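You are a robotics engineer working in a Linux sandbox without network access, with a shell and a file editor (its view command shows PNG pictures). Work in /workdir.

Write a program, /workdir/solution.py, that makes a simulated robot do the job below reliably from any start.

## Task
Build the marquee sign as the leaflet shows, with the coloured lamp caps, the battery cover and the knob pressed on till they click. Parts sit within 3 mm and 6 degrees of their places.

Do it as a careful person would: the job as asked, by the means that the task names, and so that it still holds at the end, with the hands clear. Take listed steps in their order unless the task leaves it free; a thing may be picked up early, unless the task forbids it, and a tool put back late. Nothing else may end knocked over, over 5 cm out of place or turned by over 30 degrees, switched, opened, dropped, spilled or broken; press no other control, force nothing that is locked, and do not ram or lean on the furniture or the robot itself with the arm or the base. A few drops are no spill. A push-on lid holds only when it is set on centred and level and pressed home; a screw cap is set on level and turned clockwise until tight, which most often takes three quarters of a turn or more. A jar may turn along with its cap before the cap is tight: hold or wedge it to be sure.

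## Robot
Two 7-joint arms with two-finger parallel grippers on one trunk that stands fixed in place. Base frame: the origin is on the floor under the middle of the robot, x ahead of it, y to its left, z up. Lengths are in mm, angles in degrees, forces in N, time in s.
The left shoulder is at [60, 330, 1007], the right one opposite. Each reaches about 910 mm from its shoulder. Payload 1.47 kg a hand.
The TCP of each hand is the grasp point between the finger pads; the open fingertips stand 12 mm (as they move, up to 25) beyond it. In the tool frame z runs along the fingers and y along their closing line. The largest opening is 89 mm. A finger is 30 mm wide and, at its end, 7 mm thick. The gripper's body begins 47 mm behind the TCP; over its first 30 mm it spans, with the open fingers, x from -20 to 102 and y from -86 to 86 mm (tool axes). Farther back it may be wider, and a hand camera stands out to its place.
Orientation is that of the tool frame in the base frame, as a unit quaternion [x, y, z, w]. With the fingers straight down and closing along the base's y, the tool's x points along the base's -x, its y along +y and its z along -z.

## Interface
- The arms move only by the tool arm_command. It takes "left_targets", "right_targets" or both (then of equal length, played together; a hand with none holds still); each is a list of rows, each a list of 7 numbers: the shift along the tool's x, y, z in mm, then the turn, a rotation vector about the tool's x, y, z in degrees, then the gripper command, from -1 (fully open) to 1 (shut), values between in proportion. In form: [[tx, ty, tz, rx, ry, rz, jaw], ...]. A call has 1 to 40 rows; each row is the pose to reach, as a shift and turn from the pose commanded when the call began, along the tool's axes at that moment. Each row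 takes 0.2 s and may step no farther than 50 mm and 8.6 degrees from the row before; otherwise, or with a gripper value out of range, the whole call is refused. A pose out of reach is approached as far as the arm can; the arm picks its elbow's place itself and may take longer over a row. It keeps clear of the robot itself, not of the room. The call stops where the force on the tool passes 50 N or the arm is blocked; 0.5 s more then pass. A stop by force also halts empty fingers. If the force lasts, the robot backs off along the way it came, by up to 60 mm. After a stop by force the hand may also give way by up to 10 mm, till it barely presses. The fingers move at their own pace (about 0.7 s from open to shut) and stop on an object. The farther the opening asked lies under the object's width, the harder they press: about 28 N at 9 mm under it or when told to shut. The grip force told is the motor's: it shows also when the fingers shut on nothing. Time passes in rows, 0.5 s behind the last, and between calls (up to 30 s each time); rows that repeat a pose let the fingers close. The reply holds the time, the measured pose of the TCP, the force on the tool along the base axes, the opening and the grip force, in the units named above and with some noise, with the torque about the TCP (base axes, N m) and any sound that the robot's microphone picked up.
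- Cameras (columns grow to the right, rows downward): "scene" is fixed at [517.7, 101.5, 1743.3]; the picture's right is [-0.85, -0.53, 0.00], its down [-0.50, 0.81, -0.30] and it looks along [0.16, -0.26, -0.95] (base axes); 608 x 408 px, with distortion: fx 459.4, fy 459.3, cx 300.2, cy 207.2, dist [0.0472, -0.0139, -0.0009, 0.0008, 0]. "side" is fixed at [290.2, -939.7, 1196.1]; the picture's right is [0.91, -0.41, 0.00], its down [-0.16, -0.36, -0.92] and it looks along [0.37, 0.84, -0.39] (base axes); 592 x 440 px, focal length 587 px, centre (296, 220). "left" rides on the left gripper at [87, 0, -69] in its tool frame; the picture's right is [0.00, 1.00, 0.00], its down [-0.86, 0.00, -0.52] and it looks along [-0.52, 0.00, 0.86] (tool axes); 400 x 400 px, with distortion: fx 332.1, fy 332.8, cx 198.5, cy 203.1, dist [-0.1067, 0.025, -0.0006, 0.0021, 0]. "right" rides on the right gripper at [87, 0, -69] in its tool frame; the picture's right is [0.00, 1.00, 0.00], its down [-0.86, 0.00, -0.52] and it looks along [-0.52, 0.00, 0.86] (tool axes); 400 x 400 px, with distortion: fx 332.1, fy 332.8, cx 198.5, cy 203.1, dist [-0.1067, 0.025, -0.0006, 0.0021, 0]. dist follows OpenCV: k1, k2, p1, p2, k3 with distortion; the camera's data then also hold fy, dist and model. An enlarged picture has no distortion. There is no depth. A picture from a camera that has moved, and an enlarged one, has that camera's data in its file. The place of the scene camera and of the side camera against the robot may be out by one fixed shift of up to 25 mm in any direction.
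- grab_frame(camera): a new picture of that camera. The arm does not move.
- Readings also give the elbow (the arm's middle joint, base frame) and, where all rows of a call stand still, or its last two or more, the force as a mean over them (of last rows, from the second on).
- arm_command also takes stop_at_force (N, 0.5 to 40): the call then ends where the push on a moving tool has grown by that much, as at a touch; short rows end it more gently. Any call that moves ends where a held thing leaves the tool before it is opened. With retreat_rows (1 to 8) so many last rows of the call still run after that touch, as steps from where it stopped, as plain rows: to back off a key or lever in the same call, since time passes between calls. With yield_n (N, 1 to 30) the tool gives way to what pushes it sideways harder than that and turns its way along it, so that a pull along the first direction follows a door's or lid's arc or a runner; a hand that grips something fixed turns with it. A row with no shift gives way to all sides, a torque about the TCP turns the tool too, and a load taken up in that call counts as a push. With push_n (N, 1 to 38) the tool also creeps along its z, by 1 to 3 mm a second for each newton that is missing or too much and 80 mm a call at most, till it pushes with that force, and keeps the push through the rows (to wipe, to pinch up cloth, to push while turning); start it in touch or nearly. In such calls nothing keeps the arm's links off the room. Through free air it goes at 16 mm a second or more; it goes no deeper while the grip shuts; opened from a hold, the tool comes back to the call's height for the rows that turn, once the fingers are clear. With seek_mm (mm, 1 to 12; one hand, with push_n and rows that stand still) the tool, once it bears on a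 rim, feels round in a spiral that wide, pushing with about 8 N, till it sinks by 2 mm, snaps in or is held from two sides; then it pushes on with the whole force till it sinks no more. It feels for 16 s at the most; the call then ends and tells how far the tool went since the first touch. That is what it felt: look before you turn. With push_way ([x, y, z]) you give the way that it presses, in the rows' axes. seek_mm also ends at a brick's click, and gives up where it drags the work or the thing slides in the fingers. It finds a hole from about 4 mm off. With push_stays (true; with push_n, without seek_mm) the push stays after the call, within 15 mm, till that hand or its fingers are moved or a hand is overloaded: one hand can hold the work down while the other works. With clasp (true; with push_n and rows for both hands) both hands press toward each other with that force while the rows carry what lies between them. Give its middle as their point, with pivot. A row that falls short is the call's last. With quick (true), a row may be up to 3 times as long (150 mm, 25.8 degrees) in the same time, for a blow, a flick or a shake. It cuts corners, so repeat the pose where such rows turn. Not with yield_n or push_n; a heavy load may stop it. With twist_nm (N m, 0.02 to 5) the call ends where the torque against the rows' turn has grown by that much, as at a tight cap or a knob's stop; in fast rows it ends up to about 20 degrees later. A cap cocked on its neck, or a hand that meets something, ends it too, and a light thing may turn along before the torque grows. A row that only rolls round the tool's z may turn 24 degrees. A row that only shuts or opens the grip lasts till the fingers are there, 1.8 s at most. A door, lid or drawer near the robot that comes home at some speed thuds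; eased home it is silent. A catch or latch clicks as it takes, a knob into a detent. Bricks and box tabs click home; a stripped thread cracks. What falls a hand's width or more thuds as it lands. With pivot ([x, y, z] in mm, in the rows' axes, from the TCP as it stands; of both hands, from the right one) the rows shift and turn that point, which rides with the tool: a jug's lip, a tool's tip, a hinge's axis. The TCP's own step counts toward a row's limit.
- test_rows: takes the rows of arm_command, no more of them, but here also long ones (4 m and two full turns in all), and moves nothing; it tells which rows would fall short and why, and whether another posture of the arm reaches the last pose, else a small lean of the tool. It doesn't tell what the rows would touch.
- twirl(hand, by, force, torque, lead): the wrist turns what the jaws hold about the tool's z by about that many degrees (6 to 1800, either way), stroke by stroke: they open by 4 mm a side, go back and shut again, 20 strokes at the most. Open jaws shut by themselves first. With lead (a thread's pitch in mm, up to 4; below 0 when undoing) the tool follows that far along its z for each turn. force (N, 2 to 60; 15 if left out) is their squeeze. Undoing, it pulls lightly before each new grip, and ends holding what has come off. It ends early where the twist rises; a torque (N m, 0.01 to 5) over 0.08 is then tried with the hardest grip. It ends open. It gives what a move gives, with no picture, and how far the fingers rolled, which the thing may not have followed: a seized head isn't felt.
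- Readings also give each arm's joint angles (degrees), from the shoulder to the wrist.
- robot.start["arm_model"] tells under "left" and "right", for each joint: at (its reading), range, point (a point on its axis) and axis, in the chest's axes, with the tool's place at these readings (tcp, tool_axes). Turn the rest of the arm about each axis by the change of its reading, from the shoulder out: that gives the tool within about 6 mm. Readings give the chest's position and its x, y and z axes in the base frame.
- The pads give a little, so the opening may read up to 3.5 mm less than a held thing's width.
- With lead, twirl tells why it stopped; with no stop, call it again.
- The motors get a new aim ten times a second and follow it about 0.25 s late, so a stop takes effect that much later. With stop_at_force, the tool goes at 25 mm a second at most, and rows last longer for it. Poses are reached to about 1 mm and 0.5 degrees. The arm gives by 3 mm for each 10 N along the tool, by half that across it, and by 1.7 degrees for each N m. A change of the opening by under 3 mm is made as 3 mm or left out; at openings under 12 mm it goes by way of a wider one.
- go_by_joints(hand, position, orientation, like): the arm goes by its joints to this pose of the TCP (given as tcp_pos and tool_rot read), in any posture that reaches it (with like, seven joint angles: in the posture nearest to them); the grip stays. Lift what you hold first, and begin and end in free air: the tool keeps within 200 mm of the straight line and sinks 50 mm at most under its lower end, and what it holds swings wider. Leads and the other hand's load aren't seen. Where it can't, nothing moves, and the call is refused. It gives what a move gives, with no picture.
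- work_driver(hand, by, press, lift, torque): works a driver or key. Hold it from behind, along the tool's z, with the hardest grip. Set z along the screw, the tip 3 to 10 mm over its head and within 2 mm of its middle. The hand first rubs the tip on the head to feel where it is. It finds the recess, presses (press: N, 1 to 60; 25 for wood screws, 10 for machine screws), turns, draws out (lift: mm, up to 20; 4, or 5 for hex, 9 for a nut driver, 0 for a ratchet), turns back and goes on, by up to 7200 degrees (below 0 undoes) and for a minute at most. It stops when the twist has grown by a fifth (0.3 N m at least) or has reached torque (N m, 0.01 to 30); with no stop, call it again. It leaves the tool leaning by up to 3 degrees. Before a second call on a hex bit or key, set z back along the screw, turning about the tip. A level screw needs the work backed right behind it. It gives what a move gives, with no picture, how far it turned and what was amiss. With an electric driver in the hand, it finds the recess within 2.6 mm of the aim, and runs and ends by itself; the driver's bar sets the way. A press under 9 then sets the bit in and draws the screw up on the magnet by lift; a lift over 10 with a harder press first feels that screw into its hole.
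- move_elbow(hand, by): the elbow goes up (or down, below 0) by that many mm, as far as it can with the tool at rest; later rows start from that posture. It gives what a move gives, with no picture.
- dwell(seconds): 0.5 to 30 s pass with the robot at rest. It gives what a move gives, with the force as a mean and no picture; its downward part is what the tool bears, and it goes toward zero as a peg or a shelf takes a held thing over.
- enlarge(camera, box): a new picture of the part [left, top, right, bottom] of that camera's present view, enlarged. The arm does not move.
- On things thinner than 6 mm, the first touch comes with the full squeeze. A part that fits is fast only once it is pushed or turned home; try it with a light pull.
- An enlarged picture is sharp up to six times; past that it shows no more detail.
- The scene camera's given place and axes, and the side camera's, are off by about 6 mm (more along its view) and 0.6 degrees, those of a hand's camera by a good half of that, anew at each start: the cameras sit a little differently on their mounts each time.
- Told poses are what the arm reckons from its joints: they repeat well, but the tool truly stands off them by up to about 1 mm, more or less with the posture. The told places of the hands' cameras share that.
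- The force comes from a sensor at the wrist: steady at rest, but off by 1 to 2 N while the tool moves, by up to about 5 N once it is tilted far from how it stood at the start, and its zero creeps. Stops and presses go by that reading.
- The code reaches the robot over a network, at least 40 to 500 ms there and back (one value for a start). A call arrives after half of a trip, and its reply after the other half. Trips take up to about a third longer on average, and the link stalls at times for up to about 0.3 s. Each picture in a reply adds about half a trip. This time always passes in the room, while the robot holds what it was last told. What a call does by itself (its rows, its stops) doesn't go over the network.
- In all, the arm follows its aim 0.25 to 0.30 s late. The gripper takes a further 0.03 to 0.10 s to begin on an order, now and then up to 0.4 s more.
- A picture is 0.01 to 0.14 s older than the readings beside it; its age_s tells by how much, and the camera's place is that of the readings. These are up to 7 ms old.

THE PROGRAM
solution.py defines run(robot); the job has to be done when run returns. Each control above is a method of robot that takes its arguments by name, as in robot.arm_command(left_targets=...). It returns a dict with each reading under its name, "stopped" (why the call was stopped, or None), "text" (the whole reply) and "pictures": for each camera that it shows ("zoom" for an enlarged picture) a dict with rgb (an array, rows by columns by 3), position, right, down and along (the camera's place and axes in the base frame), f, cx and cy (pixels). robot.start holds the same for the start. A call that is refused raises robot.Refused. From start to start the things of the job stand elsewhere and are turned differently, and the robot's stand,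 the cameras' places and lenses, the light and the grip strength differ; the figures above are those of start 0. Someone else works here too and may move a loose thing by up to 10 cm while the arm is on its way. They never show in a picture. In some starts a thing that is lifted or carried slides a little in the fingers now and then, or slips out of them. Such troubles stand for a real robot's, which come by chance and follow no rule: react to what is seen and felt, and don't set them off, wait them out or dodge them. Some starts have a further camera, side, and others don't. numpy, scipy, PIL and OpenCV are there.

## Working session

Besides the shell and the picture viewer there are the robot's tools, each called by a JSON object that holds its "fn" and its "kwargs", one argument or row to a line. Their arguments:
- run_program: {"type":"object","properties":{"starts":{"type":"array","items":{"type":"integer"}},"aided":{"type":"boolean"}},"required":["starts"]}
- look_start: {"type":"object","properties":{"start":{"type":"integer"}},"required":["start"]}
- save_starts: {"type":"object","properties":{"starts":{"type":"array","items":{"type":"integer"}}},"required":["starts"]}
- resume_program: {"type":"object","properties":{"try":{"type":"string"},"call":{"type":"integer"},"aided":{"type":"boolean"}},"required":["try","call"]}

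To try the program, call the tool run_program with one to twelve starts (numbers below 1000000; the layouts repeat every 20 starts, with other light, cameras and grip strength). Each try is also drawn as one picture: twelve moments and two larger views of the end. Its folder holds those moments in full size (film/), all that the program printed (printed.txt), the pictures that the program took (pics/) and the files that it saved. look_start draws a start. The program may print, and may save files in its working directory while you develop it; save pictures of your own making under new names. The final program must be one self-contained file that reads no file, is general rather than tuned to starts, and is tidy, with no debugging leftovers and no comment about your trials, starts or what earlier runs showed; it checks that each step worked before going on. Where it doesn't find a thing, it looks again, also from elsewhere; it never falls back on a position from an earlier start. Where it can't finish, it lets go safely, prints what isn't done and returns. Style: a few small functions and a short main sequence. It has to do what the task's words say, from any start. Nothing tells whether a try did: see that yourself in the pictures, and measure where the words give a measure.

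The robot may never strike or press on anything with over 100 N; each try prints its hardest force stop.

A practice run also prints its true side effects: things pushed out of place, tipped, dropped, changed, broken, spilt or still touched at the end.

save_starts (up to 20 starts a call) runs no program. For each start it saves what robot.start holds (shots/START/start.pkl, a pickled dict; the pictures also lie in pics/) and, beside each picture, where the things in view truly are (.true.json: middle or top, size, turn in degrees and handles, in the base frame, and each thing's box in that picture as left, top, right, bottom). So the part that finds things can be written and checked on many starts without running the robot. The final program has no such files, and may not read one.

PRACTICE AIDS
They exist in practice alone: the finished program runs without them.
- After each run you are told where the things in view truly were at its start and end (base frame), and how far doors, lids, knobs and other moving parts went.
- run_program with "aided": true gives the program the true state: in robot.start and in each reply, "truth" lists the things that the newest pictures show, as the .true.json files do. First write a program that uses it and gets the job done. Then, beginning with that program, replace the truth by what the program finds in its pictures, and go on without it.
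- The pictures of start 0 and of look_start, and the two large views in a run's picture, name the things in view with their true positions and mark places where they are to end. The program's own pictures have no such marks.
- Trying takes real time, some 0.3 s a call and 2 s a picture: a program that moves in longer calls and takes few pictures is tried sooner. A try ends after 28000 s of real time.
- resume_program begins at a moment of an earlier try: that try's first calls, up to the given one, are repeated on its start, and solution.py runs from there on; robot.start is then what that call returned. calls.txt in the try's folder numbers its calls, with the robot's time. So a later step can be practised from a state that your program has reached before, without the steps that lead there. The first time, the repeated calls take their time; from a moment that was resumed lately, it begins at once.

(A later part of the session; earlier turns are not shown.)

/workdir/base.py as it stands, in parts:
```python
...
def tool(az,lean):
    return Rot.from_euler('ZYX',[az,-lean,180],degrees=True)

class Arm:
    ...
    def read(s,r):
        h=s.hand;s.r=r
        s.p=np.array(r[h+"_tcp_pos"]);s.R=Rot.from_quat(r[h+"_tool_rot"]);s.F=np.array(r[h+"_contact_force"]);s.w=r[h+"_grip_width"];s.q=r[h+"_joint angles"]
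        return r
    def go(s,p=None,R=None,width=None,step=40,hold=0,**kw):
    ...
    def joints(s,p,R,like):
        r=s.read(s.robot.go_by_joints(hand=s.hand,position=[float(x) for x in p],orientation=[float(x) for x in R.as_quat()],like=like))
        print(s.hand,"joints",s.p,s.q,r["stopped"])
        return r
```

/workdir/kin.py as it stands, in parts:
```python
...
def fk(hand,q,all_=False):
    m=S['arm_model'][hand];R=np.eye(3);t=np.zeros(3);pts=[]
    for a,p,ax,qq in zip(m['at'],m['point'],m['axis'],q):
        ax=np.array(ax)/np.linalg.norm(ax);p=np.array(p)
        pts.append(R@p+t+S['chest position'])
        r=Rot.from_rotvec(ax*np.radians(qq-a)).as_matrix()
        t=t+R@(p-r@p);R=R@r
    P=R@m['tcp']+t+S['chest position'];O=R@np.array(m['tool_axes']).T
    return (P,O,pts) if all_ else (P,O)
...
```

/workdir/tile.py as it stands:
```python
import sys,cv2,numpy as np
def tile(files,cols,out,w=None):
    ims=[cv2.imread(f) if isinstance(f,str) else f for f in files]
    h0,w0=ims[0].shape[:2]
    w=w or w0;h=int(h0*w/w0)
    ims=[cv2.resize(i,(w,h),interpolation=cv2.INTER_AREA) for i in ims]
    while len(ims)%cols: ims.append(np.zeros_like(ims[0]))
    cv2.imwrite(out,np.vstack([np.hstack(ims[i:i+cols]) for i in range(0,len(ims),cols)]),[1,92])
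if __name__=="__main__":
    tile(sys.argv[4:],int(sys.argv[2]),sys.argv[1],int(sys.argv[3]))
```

```bash
cd /workdir; cat > geo0.py <<'EOF'
import numpy as np, cv2, pickle
from scipy.spatial.transform import Rotation as Rot
from scipy.optimize import least_squares
from scipy.ndimage import map_coordinates, gaussian_filter1d
np.set_printoptions(precision=2,suppress=True,linewidth=160)
class View:
    def __init__(s,c):
        s.f=c["f"];s.c=np.array([c["cx"],c["cy"]])-.5;rgb=np.asarray(c["rgb"],np.uint8)
        if "dist" in c:
            K=np.array([[s.f,0,s.c[0]],[0,c["fy"],s.c[1]],[0,0,1]]);N=K.copy();N[1,1]=s.f
            rgb=cv2.undistort(rgb,K,np.array(c["dist"]),None,N)
        s.rgb=rgb.astype(np.float32);s.pos=np.array(c["position"]);s.R=Rot.from_matrix(np.c_[c["right"],c["down"],c["along"]]).as_matrix();s.raw=c
    def fixed(s,e):
        import copy
        v=copy.copy(s);T=Rot.from_quat(s.raw["quat"])
        v.pos=s.pos+T.apply(e[:3]);v.R=Rot.from_rotvec(T.apply(e[3:6]),degrees=True).as_matrix()@s.R
        return v
    def project(s,P):
        d=(P-s.pos)@s.R;return s.c+s.f*d[...,:2]/d[...,2:]
    def onto(s,uv,z):
        uv=np.asarray(uv,float);d=np.concatenate([(uv-s.c)/s.f,np.ones(uv.shape[:-1]+(1,))],-1)@s.R.T
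        return s.pos+d*((z-s.pos[2])/d[...,2])[...,None]
    def sample(s,img,P):
        uv=s.project(P).astype(np.float32)
        return cv2.remap(img,uv[...,0],uv[...,1],cv2.INTER_LINEAR,borderValue=np.nan if img.ndim==2 else 0)
    def ortho(s,c,z,half,res):
        g=np.arange(-half,half,res)+res/2;U,V=np.meshgrid(g,-g)
        return s.sample(s.rgb,np.stack([c[0]+V,c[1]-U,0*U+z],-1))
def rim(xy,n,prof,cam):
    # xy,n world; prof (offset,z world)
    P=np.concatenate([xy[:,None]+n[:,None]*prof[None,:,:1],np.broadcast_to(prof[None,:,1:],(len(xy),len(prof),1))],-1)
    d=P-cam;k=np.argmax((d[...,:2]*n[:,None]).sum(-1)/-d[...,2],1)
    return P[np.arange(len(xy)),k],k
def edges(v,img,P,n,reach):
    t=np.linspace(-reach,reach,41);N=np.c_[n,np.zeros(len(n))]
    g=-gaussian_filter1d(v.sample(img,P[:,None]+t[None,:,None]*N[:,None]),max(1,.3/(t[1]-t[0])),axis=1,order=1,mode='nearest')/(t[1]-t[0])
    ok=np.isfinite(g).all(1);g=np.nan_to_num(g);k=g.argmax(1);top=g.max(1)
    w=np.maximum(g-.5*top[:,None],0)*(abs(t[None]-t[k][:,None])<1)+1e-9
    return v.project(P+N*((w*t).sum(1)/w.sum(1))[:,None]),np.where(ok&(k>3)&(k<37),top,0)
def circ(n):
    a=np.arange(n)*2*np.pi/n;return np.c_[np.cos(a),np.sin(a)]
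def W(uv,c=(763,-180)):
    uv=np.asarray(uv,float);return np.stack([c[0]+uv[...,1],c[1]-uv[...,0]],-1)
LOG=pickle.load(open('/workdir/runs/005_start0/log.pkl','rb'));VS=[View(c) for c in LOG]
EOF
cat > g1.py <<'EOF'
from geo0 import *
pts=[]
for i in (0,26):
    v=VS[i];m=(v.rgb.min(2)>120).astype(np.uint8)
    n,l,st,ce=cv2.connectedComponentsWithStats(m)
    for k in range(1,n):
        p=v.onto(ce[k],775);u=(-180-p[1],p[0]-763)
        if 80<st[k,4]<500 and -205<u[0]<140 and abs(u[1])<75 and all(np.hypot(*(np.array(u)-q))>10 for q in pts): pts.append(np.array(u))
pts=np.array(sorted(pts,key=lambda p:p[0]));print(pts,len(pts))
ids=[1,3,5,7,9,11,27,29,31,33,35,37,39,41]
x0=np.r_[pts.ravel(),np.zeros(12),6,4,2.5,760,778,786.5,789,0,np.zeros(3*len(ids))]
def unpack(x):
    r1,r2,r3,z0,z1,z2,z3,b=x[38:46]
    return x[:26].reshape(-1,2),dict(left=x[26:32],right=x[32:38]),np.array([[r1,z0],[r1,z1],[r2,z2],[r3,z3]]),b,x[46:].reshape(-1,3)
x=x0.copy();C=circ(32);n=np.tile(C,(13,1))
for reach in (6,5,3,2,1.5,1.5):
    P,E,prof,b,J=unpack(x);obs=[]
    for j,i in enumerate(ids):
        v=VS[i].fixed(E[LOG[i]['hand']]);v.pos=v.pos+J[j]
        Q,k=rim(np.repeat(W(P),32,0),n,prof,v.pos)
        uv,s=edges(v,np.sqrt(v.rgb[...,1]),Q,n,reach);ok=s>1.2
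        obs.append((uv,k,ok))
    def res(x):
        P,E,prof,b,J=unpack(x);out=[]
        for j,i in enumerate(ids):
            v=VS[i].fixed(E[LOG[i]['hand']]);v.pos=v.pos+J[j];uv,k,ok=obs[j]
            out.append((((v.onto(uv,prof[k,1])[:,:2]-np.repeat(W(P),32,0))*n).sum(1)-prof[k,0]-b*(v.pos[2]-775)/v.f)[ok])
        return np.r_[np.concatenate(out),.5*J.ravel(),.03*(x[26:46]-x0[26:46])]
    r=least_squares(res,x,loss='soft_l1',f_scale=.3);x=r.x
    print(reach,len(r.fun),np.median(abs(r.fun)))
for a in unpack(x):print(a)
pickle.dump((unpack(x),ids),open('g1.pkl','wb'))
EOF
python3 g1.py | tail -45
```

```text
 [ -47.62   53.04]
 [ -11.79  -50.8 ]
 [  26.33   56.11]
 [  26.63  -50.77]
 [  92.46   31.43]
 [  94.42  -53.14]] 13
6 2460 0.11469052780660256
5 216 0.5846900398383457
3 164 0.23973988090194434
2 166 0.17396803366026892
1.5 162 0.15967469426587727
1.5 175 0.1892427061349778
[[-174.3    45.68]
 [-161.64   -0.51]
 [-170.46  -43.99]
 [ -95.29   16.7 ]
 [-106.54  -18.09]
 [ -73.01  -52.89]
 [ -40.52  -23.78]
 [ 114.35 -119.48]
 [ -12.05  -67.58]
 [  17.13   30.49]
 [  27.1   -49.89]
 [  86.85   42.92]
 [  92.88  -52.87]]
{'left': array([  6.18,  -4.07, -14.  ,  -2.04,   0.64,  -2.14]), 'right': array([-10.46, -25.08,  -6.01,  -4.33,   1.86,  -2.85])}
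[[  6.   760.  ]
 [  6.   778.  ]
 [  4.   786.5 ]
 [ 56.87 723.79]]
0.8844286260884279
[[ 2.64  3.92  0.41]
 [-0.34 -0.6   0.49]
 [ 0.03 -1.28 -0.55]
 [-0.74 -0.26 -0.12]
 [-0.13  0.33 -0.26]
 [ 0.31  1.02  0.17]
 [ 0.17  1.16 -0.8 ]
 [ 7.04 -7.51 -0.54]
 [-2.25  1.57  0.29]
 [-3.09 -1.17  1.18]
 [-1.29 -0.79 -0.01]
 [ 5.6  -0.12 -0.01]
 [ 0.51 -0.17  0.1 ]
 [-0.04  8.23 -0.06]]
```

```bash
cd /workdir; python3 - <<'EOF'
s=open('g1.py').read()
s=s.replace("for reach in (6,5,3,2,1.5,1.5):",'''
ob=[]
for i in ids:
    v=VS[i];m=(v.rgb[...,1]>95).astype(np.uint8)
    nn,l,st,ce=cv2.connectedComponentsWithStats(m)
    for k in range(1,nn):
        d=np.linalg.norm(W(pts)-v.onto(ce[k],775)[:2],axis=1);ar=st[k,4]*((v.pos[2]-775)/v.f)**2
        if d.min()<12 and 60<ar<300 and st[k,0]>0 and st[k,1]>0 and st[k,0]+st[k,2]<400 and st[k,1]+st[k,3]<400: ob.append((i,d.argmin(),ce[k]))
def r0(y):
    P,E,_,_,_=unpack(np.r_[y,x0[38:]]);vs={i:VS[i].fixed(E[LOG[i]['hand']]) for i in ids}
    return np.r_[np.concatenate([vs[i].onto(c,774)[:2]-W(P[k]) for i,k,c in ob]),y[26:38]*np.tile([.1,.1,.1,1,1,1],2)]
r=least_squares(r0,x0[:38],loss='soft_l1');x[:38]=r.x;print(len(ob),np.median(abs(r.fun)),r.x[26:])
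for reach in (2.5,2,2,1.5,1.5):''')
s=s.replace(".03*(x[26:46]-x0[26:46])","np.r_[np.tile([.1,.1,.1,1,1,1],2),[1]*8]*(x[26:46]-x0[26:46])").replace("print(pts,len(pts))","")
s+='''
P,E,prof,b,J=unpack(x);ims=[]
for j in (1,3,8):
    i=ids[j];v=VS[i].fixed(E[LOG[i]['hand']]);v.pos=v.pos+J[j]
    Q,k=rim(np.repeat(W(P),32,0),n,prof,v.pos);im=cv2.resize(v.rgb[...,::-1].astype(np.uint8),None,fx=4,fy=4,interpolation=cv2.INTER_CUBIC)
    for p in v.project(Q): cv2.circle(im,tuple(np.round(p*4+1.5).astype(int).tolist()),1,(0,255,0),-1)
    for p in v.project(np.c_[W(P),[775]*13])*4:
        if (p>150).all() and (p<1450).all(): ims.append(im[int(p[1])-150:int(p[1])+150,int(p[0])-150:int(p[0])+150])
import tile;tile.tile(ims[:8],4,'v/a.jpg')
'''
open('g1.py','w').write(s)
EOF
python3 g1.py | tr '\n' ' '
```

```text
74 0.19648915155318036 [-0.53  1.62  0.9  -0.09 -0.46  0.06  1.57 -3.12  0.14  0.11 -0.45  0.15] 2.5 2551 0.07559222229699242 2 2600 0.04820399561028793 2 2599 0.04801626973337783 1.5 2600 0.047219071947460584 1.5 2600 0.0477511730270864 [[-185.46   53.27]  [-185.44    0.12]  [-185.4   -53.  ]  [-123.79   28.  ]  [-119.76  -27.72]  [ -83.54  -52.92]  [ -48.22  -23.91]  [ -48.19   50.16]  [ -12.94  -52.89]  [  24.85   53.08]  [  24.74  -52.87]  [  88.28   27.84]  [  87.89  -52.88]] {'left': array([ 0.4 ,  1.25, -1.89, -0.24, -0.31, -0.06]), 'right': array([ 1.35, -3.09, -0.08,  0.05, -0.34,  0.27])} [[  6.18 762.86]  [  6.18 778.15]  [  4.2  785.64]  [  2.28 788.88]] 0.37424965641555646 [[-0.13  0.22 -0.07]  [-0.05 -0.05  0.03]  [ 0.1   0.25  0.08]  [-0.29 -0.34  0.16]  [ 0.1  -0.04 -0.04]  [-0.05  0.08 -0.15]  [-0.2  -0.1  -0.04]  [ 0.04 -0.05  0.26]  [-0.02  0.11 -0.17]  [-0.03 -0.25  0.14]  [ 0.32  0.02 -0.08]  [ 0.42  0.19  0.04]  [-0.22 -0.25 -0.03]  [ 0.08  0.19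 -0.3 ]] 
```

View /workdir/v/a.jpg

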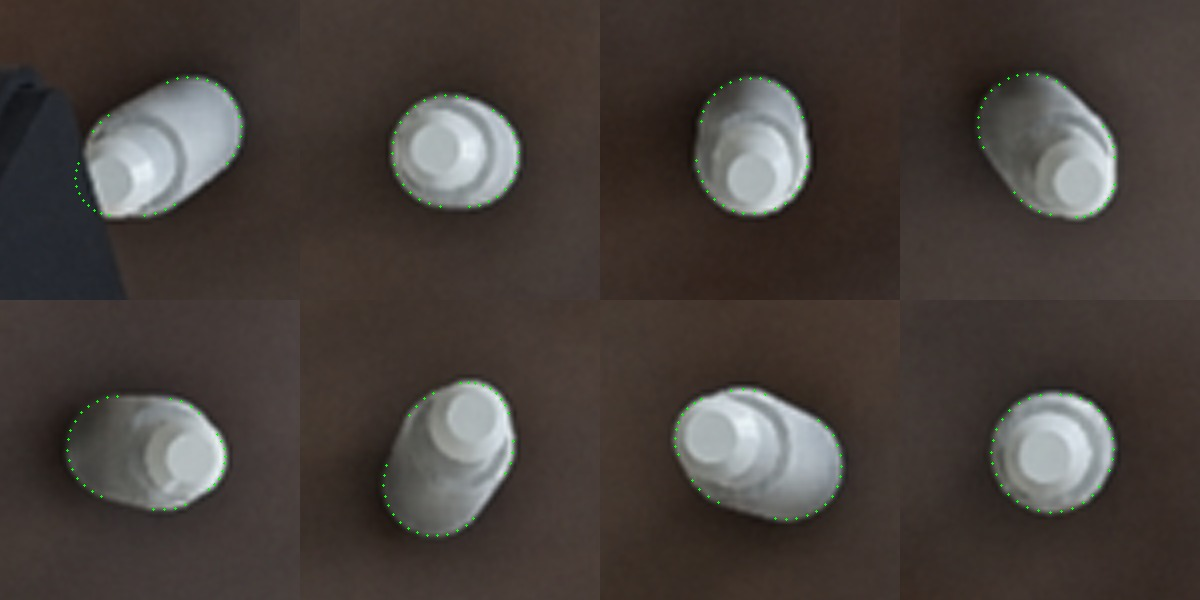

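```bash
cd /workdir; cat > g2.py <<'EOF'
from geo0 import *
import tile
(P,E,prof,b,J),ids=pickle.load(open('g1.pkl','rb'))
V=[v.fixed(E[v.raw['hand']]) for v in VS]
def grid(v,c,z,half,step,gain=1):
    res=half/250;im=np.clip(v.ortho(c,z,half,res)[...,::-1]*gain,0,255).astype(np.uint8).copy()
    for g in np.arange(-(half//step)*step,half,step):
        k=int(round(250+g/res-.5))
        for h in np.arange(-(half//step)*step,half,step): cv2.circle(im,(k,int(round(250+h/res-.5))),1,(0,255,0) if g and h else (255,255,0),-1)
        cv2.putText(im,f'{g:.0f}',(k-8,10),0,.33,(255,255,255));cv2.putText(im,f'{-g:.0f}',(0,k+3),0,.33,(255,255,255))
    return im
if __name__=='__main__':
    tile.tile([grid(V[13],(795,119),760,75,10),grid(V[17],(627,120),760,75,10),grid(V[43],(795,-484),760,75,10),
     grid(V[50],(795,-350),772,40,5,2.5),grid(V[51],(715,-350),764,25,5,1.5),grid(V[53],(655,-520),768,45,5),grid(V[52],(660,-445),761,35,5),grid(V[54],(571,-430),762,25,5),grid(V[55],(571,-360),756,25,5)],3,'v/a.jpg')
EOF
python3 g2.py
```

```text
(no output)
```

View /workdir/v/a.jpg

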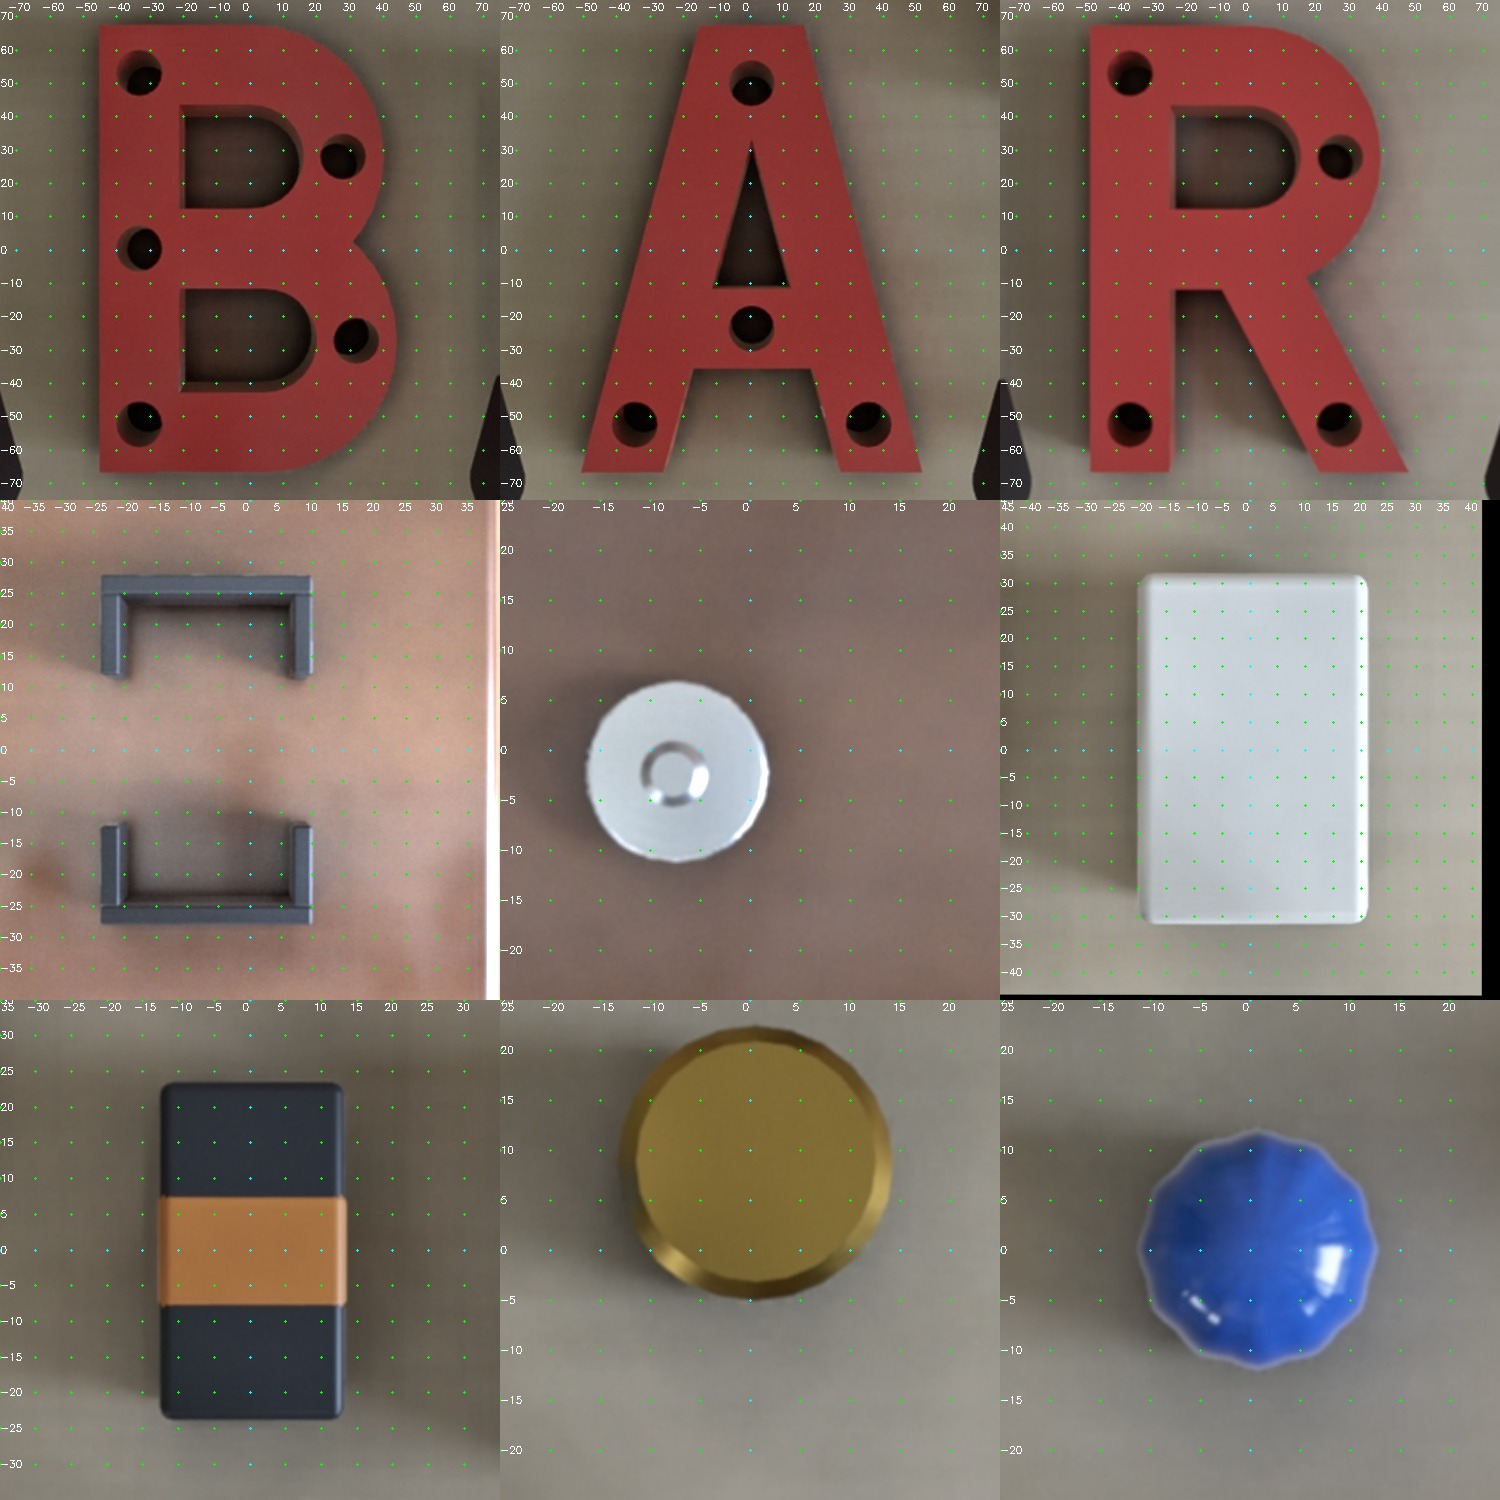

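```bash
cd /workdir; cat > g3.py <<'EOF'
from g2 import *
def arc(c,r,a0,a1,n=12):
    a=np.radians(np.linspace(a0,a1,n));return list(np.c_[c[0]+r*np.cos(a),c[1]+r*np.sin(a)])
def samp(poly,cnt):
    poly=np.array(poly,float);d=np.roll(poly,-1,0)-poly;L=np.linalg.norm(d,axis=1)
    if not cnt: cnt+=list(np.ceil(L/4).astype(int))
    return (np.vstack([p+np.outer((np.arange(k)+.5)/k,e) for p,e,k in zip(poly,d,cnt)]),np.repeat(np.c_[d[:,1],-d[:,0]]/L[:,None],cnt,0))
def B(x):
    a,h,c1,c2,r=x;return [(-a,h),(-a,-h)]+arc((c2,r-h),r,-90,48,24)+arc((c1,h-r),r,-38,90,24)
def A(x):
    w,h,w2,x1,y1,x2=x;return [(-w,-h),(-w2,-h),(-x1,y1),(x1,y1),(w2,-h),(w,-h),(x2,h),(-x2,h)]
def R(x):
    a,h,b,y1,x1,x2,x3,xn,c1,r=x;return [(-a,h),(-a,-h),(b,-h),(b,y1),(x1,y1),(x2,-h),(x3,-h),(xn,-8.7)]+arc((c1,h-r),r,-62,90,26)
def red(v): return np.sqrt(v.rgb[...,0])-np.sqrt(v.rgb[...,1])
C=circ(24)
for name,fn,s0,c,views,holes,u0 in (('B',B,[45.4,67.5,.8,4.8,39.8],(795,119),(12,13,14,15),P[:5],-152.2),('A',A,[51.3,67.5,26.3,17.8,-36,16],(627,120),(16,17,18,19),P[5:9],-48.2),('R',R,[48,67.5,-23.7,-12.1,-8.5,20.6,48,17,-.3,39.8],(795,-484),(42,43,44,45),P[9:],60.6)):
    cnt=[];H=holes-[u0,0];x=np.r_[0,0,0,-1,0,s0];x0=x.copy()
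    def model(x):
        xy,n=samp(fn(x[5:]),cnt);m=len(xy);xy=np.vstack([xy]+[h+C*(7+x[4]) for h in H]);n=np.vstack([n]+[-C]*len(H))
        r=Rot.from_euler('z',x[2]-90,degrees=True).as_matrix()[:2,:2]
        return xy@r.T+c+x[:2],n@r.T,np.array([[0,744+x[3]],[0,760+x[3]]]),m
    for reach in (3,2,1.5):
        xy,n,pr,m=model(x);obs=[]
        for i in views:
            Q,k=rim(xy,n,pr,V[i].pos);uv,s=edges(V[i],red(V[i]),Q,n,reach);obs.append((i,uv,k,(s>.8)&((k==1)|(np.arange(len(k))<m))))
        def res(x):
            xy,n,pr,m=model(x)
            return np.concatenate([((V[i].onto(uv,pr[k,1])[:,:2]-xy)*n).sum(1)[ok] for i,uv,k,ok in obs]+[.1*(x-x0)])
        r=least_squares(res,x,loss='soft_l1',f_scale=.2);x=r.x
    print(name,len(r.fun),np.median(abs(r.fun)),x)
    xy,n,pr,m=model(x)
    for i,uv,k,ok in obs:
        e=((V[i].onto(uv,pr[k,1])[:,:2]-xy)*n).sum(1)[ok];g=abs(e)<.7;print('  ',i,np.linalg.lstsq(n[ok][g],e[g],rcond=None)[0])
EOF
python3 g3.py
```

```text
B 729 0.08795149678115945 [ 0.26  0.27  0.01 -1.58 -1.19 45.38 67.75  0.81  4.82 40.06]
   12 [-0.02 -0.04]
   13 [0.13 0.06]
   14 [-0.04  0.02]
   15 [-0.14 -0.03]
A 641 0.13346074331319505 [  0.25  -0.52   0.07  -0.6   -1.19  51.6   67.3   27.21  18.64 -36.15  15.88]
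   16 [-0.24 -0.03]
   17 [0.04 0.07]
   18 [0.08 0.03]
   19 [ 0.11 -0.09]
R 818 0.13314204316054234 [  0.14   0.5   -0.    -1.99  -1.64  48.23  67.71 -24.05 -12.12  -7.94  22.08  48.68  17.52   0.09  39.94]
   42 [-0.    0.03]
   43 [ 0.01 -0.04]
   44 [-0.04 -0.01]
   45 [0.   0.01]
```

```bash
cd /workdir; sed -i 's/^        print(s.hand,"go".*$/        if kw: print("  ",kw,np.round(s.p,1),"F",s.F,"w",s.w,(r["stopped"] or "")[:150].split("; the commanded")[0],{k:v for k,v in r.items() if not k.startswith(("left","right","chest")) and k not in("text","stopped","pictures","truth")})/' base.py; cat base.py - > solution.py <<'EOF'
def settle(a,p,R):
    for k in range(8):
        e=a.p-p
        if np.hypot(*e[:2])<.35 and abs(e[2])<.8 and (R.inv()*a.R).magnitude()<.005: break
        a.go(p,R)
    print("   settle",k,np.round(a.p-p,1))
def W(u,v,c=(763,-180)): return np.array([c[0]+v,c[1]-u])
def job(a,name,src,az0,dst,az1,w,up,seat,press):
    print(name)
    z=744+up+28.3
    a.go([*src,850],tool(az0,31),width=w);a.go([*src,z+25]);settle(a,np.r_[src,z+25],tool(az0,31))
    a.go([*src,z],step=4,stop_at_force=5);settle(a,np.r_[src,z],tool(az0,31))
    off=a.p[2]-744
    a.go(width=0,hold=2);print("   grip",a.w,a.F)
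    a.go([*src,860],step=20);print("   lifted",a.w,a.F,a.r[a.hand+"_ft_torque"])
    a.go([*dst,860],tool(az1,31));a.go([*dst,793+off]);settle(a,np.r_[dst,793+off],tool(az1,31))
    r=a.robot.grab_frame(camera=a.hand);print([(t["name"],t["centre"],t["yaw"],t["tilt"]) for t in r["truth"] if t["centre"][2]>790])
    a.go([*dst,seat+off-3],step=2,stop_at_force=4);print("   foot",a.p[2]-off)
    if press:
        a.go([*dst,seat+off-12],step=2,stop_at_force=press);print("   foot",a.p[2]-off)
    a.go(width=w-4,hold=2)
    a.go([*dst,860],step=20)
    r=a.robot.grab_frame(camera=a.hand);print([(t["name"],t["centre"],t["yaw"],t["tilt"],t["foot_top_z"]) for t in r["truth"] if t["centre"][2]>765 and np.hypot(*(t["centre"][:2]-dst))<70])
def run(robot):
    L,R=Arm(robot,"left"),Arm(robot,"right")
    L.joints([550,400,950],tool(0,31),[0,30,0,110,0,10,0])
    R.joints([600,-330,950],tool(0,31),[0,30,0,110,0,10,0])
    job(R,"R",W(-36,-36,(795,-483.6)),0,W(60.6-36,-36),0,32,2.5,762,0)
    job(R,"A",W(37.5,-61,(627,119.6)),14.7,W(-48.2+37.5,-61),14.7,34,2.5,762,0)
    R.go([550,-400,950],tool(0,31))
    job(L,"B",W(-33.2,-34,(795,119.4)),0,W(-185.4,-34),0,34,4,762,0)
    L.go([550,400,950],tool(0,31))
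    job(R,"cap",np.array([569,0]),0,W(-185.4,53.1)-[1.8,.8],24,36,1.5,778,30)
    job(R,"cap",np.array([625,-30]),0,W(-185.4,0)-[1.8,.8],24,36,1.5,778,30)
    job(R,"battery",np.array([657,-445]),0,W(163,29),0,36,4,762,0)
    job(R,"cover",np.array([651,-520]),0,W(163,28),0,54,5,762,30)
    job(R,"knob",np.array([577,-430]),0,W(163,-53),0,40,2,764,30)
    R.go([550,-400,950],tool(0,31))
    robot.enlarge(camera="side",box=[250,150,520,350])
EOF
```

```text
(no output)
```

{"fn": "run_program", "kwargs": {
  "starts": [0],
  "aided": true
}}

```text
start 0: the program ran to its end; ended at 267 s after 217 calls; force stops 0; side effects: none; picture: runs/006_start0/film.png
truly, at the start (base frame, mm): walnut back board middle [763.0, -180.0, 766.0], turned -90.0 degrees; letter b middle [795.0, 119.0, 752.0], turned -90.0 degrees; letter a middle [627.0, 120.0, 752.0], turned -90.0 degrees; letter r middle [795.0, -484.0, 752.0], turned -90.0 degrees; battery pack middle [660.0, -445.0, 753.0], turned -90.0 degrees; yellow lamp cap middle [571.0, 0.0, 756.0], turned -90.0 degrees; yellow lamp cap middle [571.0, -300.0, 756.0], turned -90.0 degrees; yellow lamp cap middle [627.0, -210.0, 756.0], turned -90.0 degrees; yellow lamp cap middle [571.0, -120.0, 756.0], turned -90.0 degrees; yellow lamp cap middle [627.0, -30.0, 756.0], turned -90.0 degrees; green lamp cap middle [627.0, -330.0, 756.0], turned -90.0 degrees; green lamp cap middle [571.0, -240.0, 756.0], turned -90.0 degrees; green lamp cap middle [627.0, -150.0, 756.0], turned -90.0 degrees; green lamp cap middle [571.0, -60.0, 756.0], turned -90.0 degrees; blue lamp cap middle [571.0, -360.0, 756.0], turned -90.0 degrees; blue lamp cap middle [627.0, -270.0, 756.0], turned -90.0 degrees
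truly, at the end (base frame, mm): walnut back board middle [763.0, -180.0, 766.0], turned -90.0 degrees; letter b middle [762.0, -27.0, 772.0], turned -90.0 degrees; letter a middle [763.0, -132.0, 772.0], turned -90.0 degrees; letter r middle [764.0, -241.0, 772.0], turned -90.0 degrees; battery pack middle [796.0, -342.0, 778.0], turned -90.0 degrees; yellow lamp cap middle [816.0, 6.0, 793.0], turned -66.0 degrees; yellow lamp cap middle [571.0, -300.0, 756.0], turned -90.0 degrees; yellow lamp cap middle [627.0, -210.0, 756.0], turned -90.0 degrees; yellow lamp cap middle [571.0, -120.0, 756.0], turned -90.0 degrees; yellow lamp cap middle [763.0, 6.0, 793.0], turned -66.0 degrees; green lamp cap middle [627.0, -330.0, 756.0], turned -90.0 degrees; green lamp cap middle [571.0, -240.0, 756.0], turned -90.0 degrees; green lamp cap middle [627.0, -150.0, 756.0], turned -90.0 degrees; green lamp cap middle [571.0, -60.0, 756.0], turned -90.0 degrees; blue lamp cap middle [571.0, -360.0, 756.0], turned -90.0 degrees; blue lamp cap middle [627.0, -270.0, 756.0], turned -90.0 degrees
2 -0.2] w 36.0  {'t': 174.0}
   settle 2 [ 0.3  0.1 -0.4]
   grip 26.4 [0.3 0.  2.1]
   lifted 26.4 [ 0.4 -0.1 -0.8] [-0.01, 0.03, 0.01]
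   settle 7 [-0.1 -0.6  0.2]
[('battery pack', [794.0, -344.0, 802.0], -90.0, 0), ('yellow lamp cap', [816.0, 6.0, 793.0], -66.0, 0), ('yellow lamp cap', [763.0, 6.0, 793.0], -66.0, 0)]
   {'stop_at_force': 4} [ 792.8 -343.4  807.2] F [ 0.2 -0.1  0. ] w 26.4 stopped in row 13 (right hand): the force on the tool changed by as much as was asked {'t': 192.2, 'stopped in row 13 (right hand)': "the force on the tool changed by as much as was asked; the commanded pose now lies on the row's line, as far along as the tool got"}
   foot 775.3000000000001
[('battery pack', [795.0, -342.0, 778.0], -90.0, 27, [764.0, 792.0])]
cover
   settle 2 [-0.2  0.1  0.1]
   {'stop_at_force': 5} [ 650.8 -520.8  777.7] F [ 0.3  0.  -0.3] w 54.4  {'t': 202.5}
   settle 2 [-0.1  0.3 -0.4]
   grip 42.0 [ 0.2  0.1 -0.4]
   lifted 42.0 [ 0.3  0.  -0.6] [-0.01, 0.02, 0.01]
   settle 7 [ 0.4  0.5 -0.5]
[('yellow lamp cap', [816.0, 6.0, 793.0], -66.0, 0), ('yellow lamp cap', [763.0, 6.0, 793.0], -66.0, 0)]
   {'stop_at_force': 4} [ 790.6 -343.2  807.8] F [ 0.2 -0.3  0.4] w 42.0 stopped in row 12 (right hand): the force on the tool changed by as much as was asked {'t': 222.0, 'stopped in row 12 (right hand)': "the force on the tool changed by as much as was asked; the commanded pose now lies on the row's line, as far along as the tool got"}
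   foot 774.9
   {'stop_at_force': 30} [ 791.9 -342.8  800.6] F [-12.7  -0.3  20.9] w 42.0  {'t': 225.2}
   foot 767.7
[('battery pack', [796.0, -342.0, 778.0], -90.0, 26, [764.0, 791.0])]
knob
   settle 7 [-0.8 -0.3 -0.2]
   {'stop_at_force': 5} [ 576.8 -429.9  773.6] F [ 0.1 -0.4 -0.4] w 40.0  {'t': 239.8}
   settle 7 [ 0.4  0.9 -0.2]
   grip 28.0 [ 0.2 -0.1 -0.4]
   lifted 28.0 [ 0.5  0.2 -0.8] [-0.02, 0.04, 0.0]
   settle 4 [-0.2  0.1  0.1]
[('yellow lamp cap', [816.0, 6.0, 793.0], -66.0, 0), ('yellow lamp cap', [763.0, 6.0, 793.0], -66.0, 0)]
   {'stop_at_force': 4} [ 710.7 -342.7  799.3] F [0.  0.5 0.2] w 28.0 stopped in row 16 (right hand): the force on the tool changed by as much as was asked {'t': 258.6, 'stopped in row 16 (right hand)': "the force on the tool changed by as much as was asked; the commanded pose now lies on the row's line, as far along as the tool got"}
   foot 769.1999999999999
   {'stop_at_force': 30} [ 711.2 -342.3  797.8] F [-8.2  0.1 21.3] w 28.0  {'t': 260.9}
   foot 767.6999999999999
[]
```

```bash
cd /workdir; head -52 runs/006_start0/printed.txt | sed -E "s/, 'stopped in row[^}]*got\"//; s/: the force on the tool changed by as much as was asked//; s/\{'stop_at_force': /{/" | cut -c1-220; ls runs/006_start0/pics/*zoom*; python3 tile.py v/a.jpg 4 400 $(ls runs/006_start0/pics/*.png | tail -n +5 | sed -n '1p;3p;5p;7p;11p;13p;15p;17p')
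```

```text
left joints [549.7 400.4 949.4] [-6.9, -9.5, -1.2, 143.2, 14.3, 16.1, -20.6] None
right joints [ 599.9 -330.4  949.8] [5.6, -1.4, -5.7, 134.7, -0.4, 15.6, 0.3] None
R
   settle 0 [0.3 0.1 0.1]
   {5} [ 758.9 -447.7  774.5] F [ 0.  -0.4 -0.2] w 32.0  {'t': 11.9}
   settle 0 [-0.1 -0.1 -0.3]
   grip 24.0 [ 0.2 -0.5 -0.3]
   lifted 24.0 [ 0.3 -0.4 -1.1] [0.05, 0.05, 0.03]
   settle 1 [-0.1 -0.1  0.1]
[('letter r', [764.0, -241.0, 801.0], -90.0, 0)]
   {4} [ 726.8 -204.4  799. ] F [ 0.2 -0.2 -0.8] w 24.0 stopped in row 16 (right hand) {'t': 22.8}
   foot 768.5
[('walnut back board', [763.0, -180.0, 766.0], -90.0, 0, [744.0, 789.0]), ('letter r', [763.0, -241.0, 772.0], -90.0, 0, [764.0, 780.0])]
A
   settle 6 [-0.1 -0.2  0. ]
   {5} [566.1  82.2 774.3] F [ 0.4 -0.3 -0.4] w 34.0  {'t': 35.9}
   settle 0 [ 0.1  0.1 -0.5]
   grip 24.0 [ 0.3 -0.2  0.3]
   lifted 24.0 [ 0.3 -0.4 -1.4] [0.03, 0.03, 0.04]
   settle 1 [ 0.   0.  -0.3]
[('letter a', [763.0, -132.0, 800.0], -90.0, 0)]
   {4} [ 702.3 -169.2  796.8] F [ 0.2 -0.2  0.1] w 24.0 stopped in row 16 (right hand) {'t': 48.5}
   foot 766.5
[('walnut back board', [763.0, -180.0, 766.0], -90.0, 0, [744.0, 789.0])]
B
   settle 6 [ 0.  -0.  -0.1]
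   {5} [761.1 152.1 775.6] F [ 0.  -0.3 -0.4] w 34.0  {'t': 65.3}
   settle 7 [ 0.9  0.3 -0.4]
   grip 24.0 [-0.2 -0.3 -0.1]
   lifted 24.0 [ 0.1 -0.4 -1.4] [0.1, 0.03, 0.02]
   settle 7 [0.7 0.5 0.4]
[('letter b', [765.0, -27.0, 801.0], -90.0, 0)]
   {4} [728.5   5.2 811.4] F [-0.8 -0.5 -1.2] w 24.0 stopped in row 9 (left hand) {'t': 88.3}
   foot 779.5
[('letter b', [762.0, -27.0, 772.0], -90.0, 0, [764.0, 780.0])]
cap
   settle 1 [-0.2 -0.2 -0.8]
   {5} [ 5.69e+02 -3.00e-01  7.74e+02] F [ 0.1 -0.3  0. ] w 36.4  {'t': 100.6}
   settle 5 [0.  0.1 0.1]
   grip 24.0 [ 0.  -0.3  0. ]
   lifted 24.0 [ 0.4 -0.4 -0.1] [0.03, 0.04, 0.03]
   settle 7 [ 0.1 -0.  -0.8]
[('yellow lamp cap', [815.0, 5.0, 804.0], -66.0, 0)]
   {4} [814.5   4.8 811.8] F [0.5 0.5 0.8] w 24.0 stopped in row 9 (right hand) {'t': 119.3}
   foot 781.9
   {30} [815.1   5.2 811.4] F [-5.4 -1.2 15.6] w 24.0  {'t': 121.5}
   foot 781.5
[('letter b', [762.0, -27.0, 772.0], -90.0, 0, [764.0, 780.0]), ('yellow lamp cap', [816.0, 6.0, 793.0], -66.0, 0, [781.0, 804.0])]
cap
   settle 1 [ 0.1  0.1 -0.4]
   {5} [625.4 -29.5 773.7] F [0.3 0.1 0. ] w 36.0  {'t': 132.1}
   settle 7 [ 0.7 -0.1 -0.3]
runs/006_start0/pics/251_zoom.json
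runs/006_start0/pics/251_zoom.png
```

View /workdir/v/a.jpg

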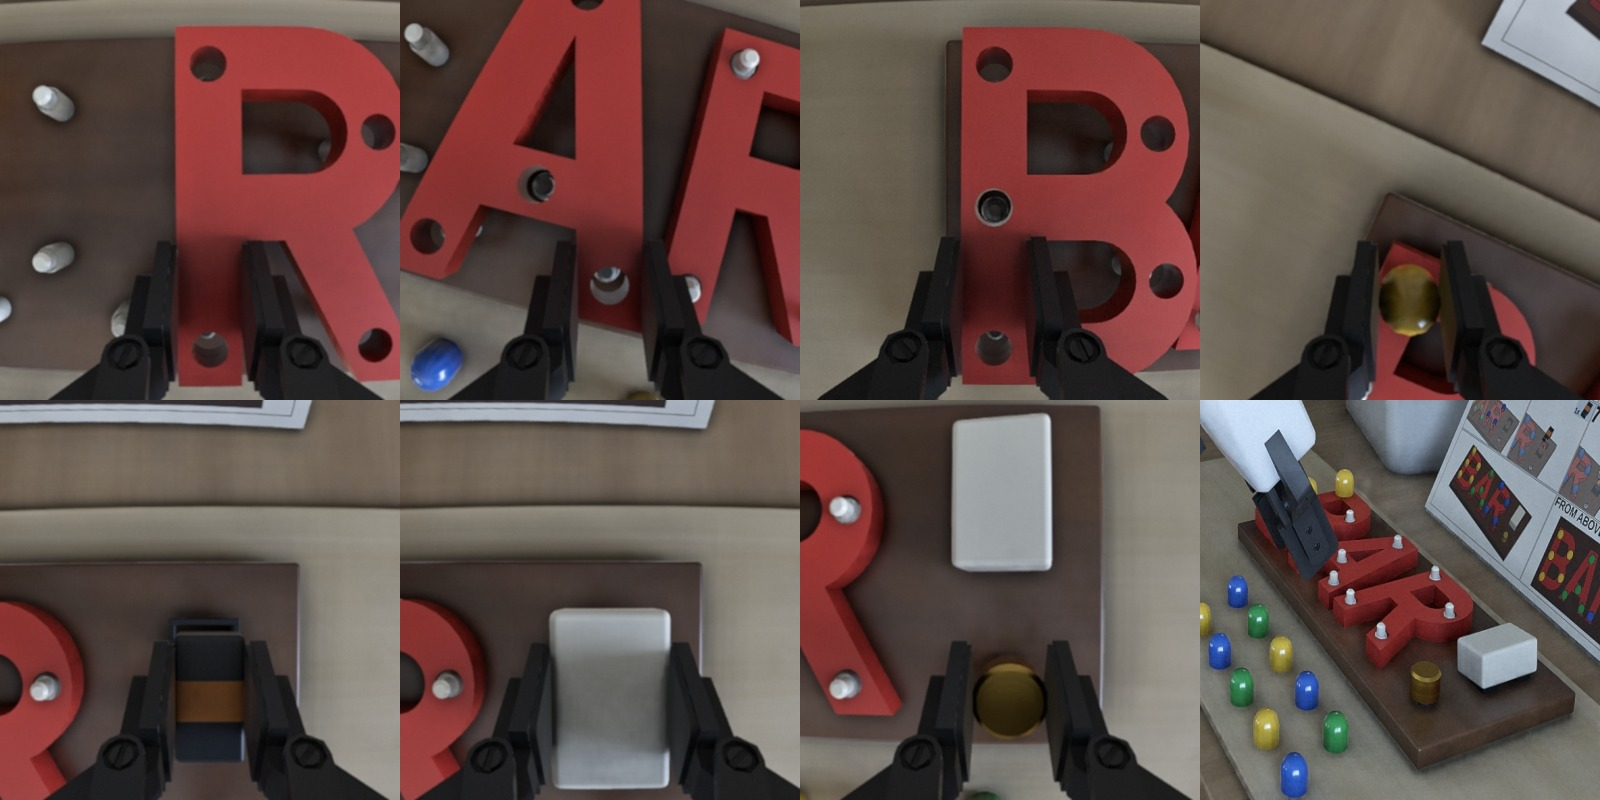

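```bash
cd /workdir; grep -E " (119\.3|192\.2|258\.6|88\.3|22\.8) s" runs/006_start0/calls.txt; ls -l --time-style=full-iso runs/006_start0/pics/000_left.png runs/006_start0/pics/251_zoom.png runs/006_start0/film.png | cut -c30-; cat base.py - > solution.py <<'EOF'
def show(a,r,name):
    a.read(r)
    print(a.p,a.F,a.w,[l for l in r["text"].split("\n") if not l.startswith(("left_","right_","chest"))])
def run(robot):
    a=Arm(robot,"right");a.jaw=1
    way=[float(x) for x in a.R.inv().apply([0,0,-1])]
    for f in (5,10,15,20,25,30,35,38):
        r=robot.arm_command(right_targets=[[0,0,0,0,0,0,1]]*8,push_n=f,push_way=way);print(f,end=" ");show(a,r,"")
    a.go(width=32,hold=2);show(a,a.r,"")
    a.go(a.p+[0,0,40]);show(a,a.r,"")
    r=robot.grab_frame(camera="right");print([(t["name"],t["centre"],t["tilt"],t["foot_top_z"]) for t in r["truth"]])
EOF
```

```text
12 22.8 s arm_command
66 88.3 s arm_command
93 119.3 s arm_command
154 192.2 s arm_command
211 258.6 s arm_command
381 1970-01-01 00:00:00.000000000 +0000 runs/006_start0/film.png
501 1970-01-01 00:00:00.000000000 +0000 runs/006_start0/pics/000_left.png
604 1970-01-01 00:00:00.000000000 +0000 runs/006_start0/pics/251_zoom.png
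```

{"fn": "resume_program", "kwargs": {
  "try": "006_start0",
  "call": 93,
  "aided": true
}}

```text
start 0: the program ran to its end; ended at 140 s after 11 calls; force stops 0; side effects: none; picture: runs/007_start0/film.png
truly, at the start (base frame, mm): walnut back board middle [763.0, -180.0, 766.0], turned -90.0 degrees; letter b middle [795.0, 119.0, 752.0], turned -90.0 degrees; letter a middle [627.0, 120.0, 752.0], turned -90.0 degrees; letter r middle [795.0, -484.0, 752.0], turned -90.0 degrees; battery pack middle [660.0, -445.0, 753.0], turned -90.0 degrees; yellow lamp cap middle [571.0, 0.0, 756.0], turned -90.0 degrees; yellow lamp cap middle [571.0, -300.0, 756.0], turned -90.0 degrees; yellow lamp cap middle [627.0, -210.0, 756.0], turned -90.0 degrees; yellow lamp cap middle [571.0, -120.0, 756.0], turned -90.0 degrees; yellow lamp cap middle [627.0, -30.0, 756.0], turned -90.0 degrees; green lamp cap middle [627.0, -330.0, 756.0], turned -90.0 degrees; green lamp cap middle [571.0, -240.0, 756.0], turned -90.0 degrees; green lamp cap middle [627.0, -150.0, 756.0], turned -90.0 degrees; green lamp cap middle [571.0, -60.0, 756.0], turned -90.0 degrees; blue lamp cap middle [571.0, -360.0, 756.0], turned -90.0 degrees; blue lamp cap middle [627.0, -270.0, 756.0], turned -90.0 degrees
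truly, at the end (base frame, mm): walnut back board middle [764.0, -180.0, 766.0], turned -90.0 degrees; letter b middle [763.0, -27.0, 772.0], turned -90.0 degrees; letter a middle [764.0, -132.0, 772.0], turned -90.0 degrees; letter r middle [764.0, -241.0, 772.0], turned -90.0 degrees; battery pack middle [660.0, -445.0, 753.0], turned -90.0 degrees; yellow lamp cap middle [817.0, 6.0, 793.0], turned -66.0 degrees; yellow lamp cap middle [571.0, -300.0, 756.0], turned -90.0 degrees; yellow lamp cap middle [627.0, -210.0, 756.0], turned -90.0 degrees; yellow lamp cap middle [571.0, -120.0, 756.0], turned -90.0 degrees; yellow lamp cap middle [627.0, -30.0, 756.0], turned -90.0 degrees; green lamp cap middle [627.0, -330.0, 756.0], turned -90.0 degrees; green lamp cap middle [571.0, -240.0, 756.0], turned -90.0 degrees; green lamp cap middle [627.0, -150.0, 756.0], turned -90.0 degrees; green lamp cap middle [571.0, -60.0, 756.0], turned -90.0 degrees; blue lamp cap middle [571.0, -360.0, 756.0], turned -90.0 degrees; blue lamp cap middle [627.0, -270.0, 756.0], turned -90.0 degrees
5 [814.7   4.7 811.8] [0.1 0.7 4.9] 24.0 ['t: 121.5', "right joints allow a turn about the tool's z of: [180.0, -190.0]"]
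10 [815.3   4.9 811.5] [-3.1 -0.2 10. ] 24.0 ['t: 123.7', "right joints allow a turn about the tool's z of: [180.0, -190.0]"]
15 [815.3   5.2 811.3] [-7.7 -2.5 15.4] 24.0 ['t: 125.8', "right joints allow a turn about the tool's z of: [180.0, -190.0]"]
20 [815.3   5.4 809.6] [-11.9  -4.3  20.2] 24.0 ['t: 128.1', "right joints allow a turn about the tool's z of: [180.0, -190.0]", 'heard: snap']
25 [815.6   5.6 809.2] [-13.5  -4.6  25. ] 24.0 ['t: 130.2', "right joints allow a turn about the tool's z of: [180.0, -190.0]"]
30 [816.    5.7 808.9] [-17.8  -6.4  30.4] 24.0 ['t: 132.4', "right joints allow a turn about the tool's z of: [180.0, -190.0]"]
35 [816.2   5.7 808.8] [-18.2  -6.1  34.8] 24.0 ['t: 134.6', "right joints allow a turn about the tool's z of: [180.0, -190.0]"]
38 [816.4   5.8 808.8] [-20.6  -7.   38. ] 24.0 ['t: 136.8', "right joints allow a turn about the tool's z of: [180.0, -190.0]"]
[816.3   5.9 808.7] [ 0.4 -0.3 -0.3] 32.0 ['t: 139.1', "right joints allow a turn about the tool's z of: [180.0, -190.0]"]
[814.4   4.2 810.4] [ 0.  -0.3  0. ] 32.0 ['t: 140.1', "right joints allow a turn about the tool's z of: [180.0, -190.0]"]
[('walnut back board', [764.0, -180.0, 766.0], 0, [744.0, 789.0]), ('letter b', [763.0, -27.0, 772.0], 0, [764.0, 780.0]), ('letter a', [764.0, -132.0, 772.0], 0, [764.0, 780.0]), ('letter r', [764.0, -241.0, 772.0], 0, [764.0, 780.0]), ('battery pack', [660.0, -445.0, 753.0], 0, [744.0, 761.0]), ('yellow lamp cap', [817.0, 6.0, 793.0], 0, [781.0, 804.0]), ('yellow lamp cap', [571.0, -300.0, 756.0], 0, [744.0, 768.0]), ('yellow lamp cap', [627.0, -210.0, 756.0], 0, [744.0, 768.0]), ('yellow lamp cap', [571.0, -120.0, 756.0], 0, [744.0, 768.0]), ('yellow lamp cap', [627.0, -30.0, 756.0], 0, [744.0, 768.0]), ('green lamp cap', [627.0, -330.0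, 756.0], 0, [744.0, 768.0]), ('green lamp cap', [571.0, -240.0, 756.0], 0, [744.0, 768.0]), ('green lamp cap', [627.0, -150.0, 756.0], 0, [744.0, 768.0]), ('green lamp cap', [571.0, -60.0, 756.0], 0, [744.0, 768.0]), ('blue lamp cap', [571.0, -360.0, 756.0], 0, [744.0, 768.0]), ('blue lamp cap', [627.0, -270.0, 756.0], 0, [744.0, 768.0])]
```

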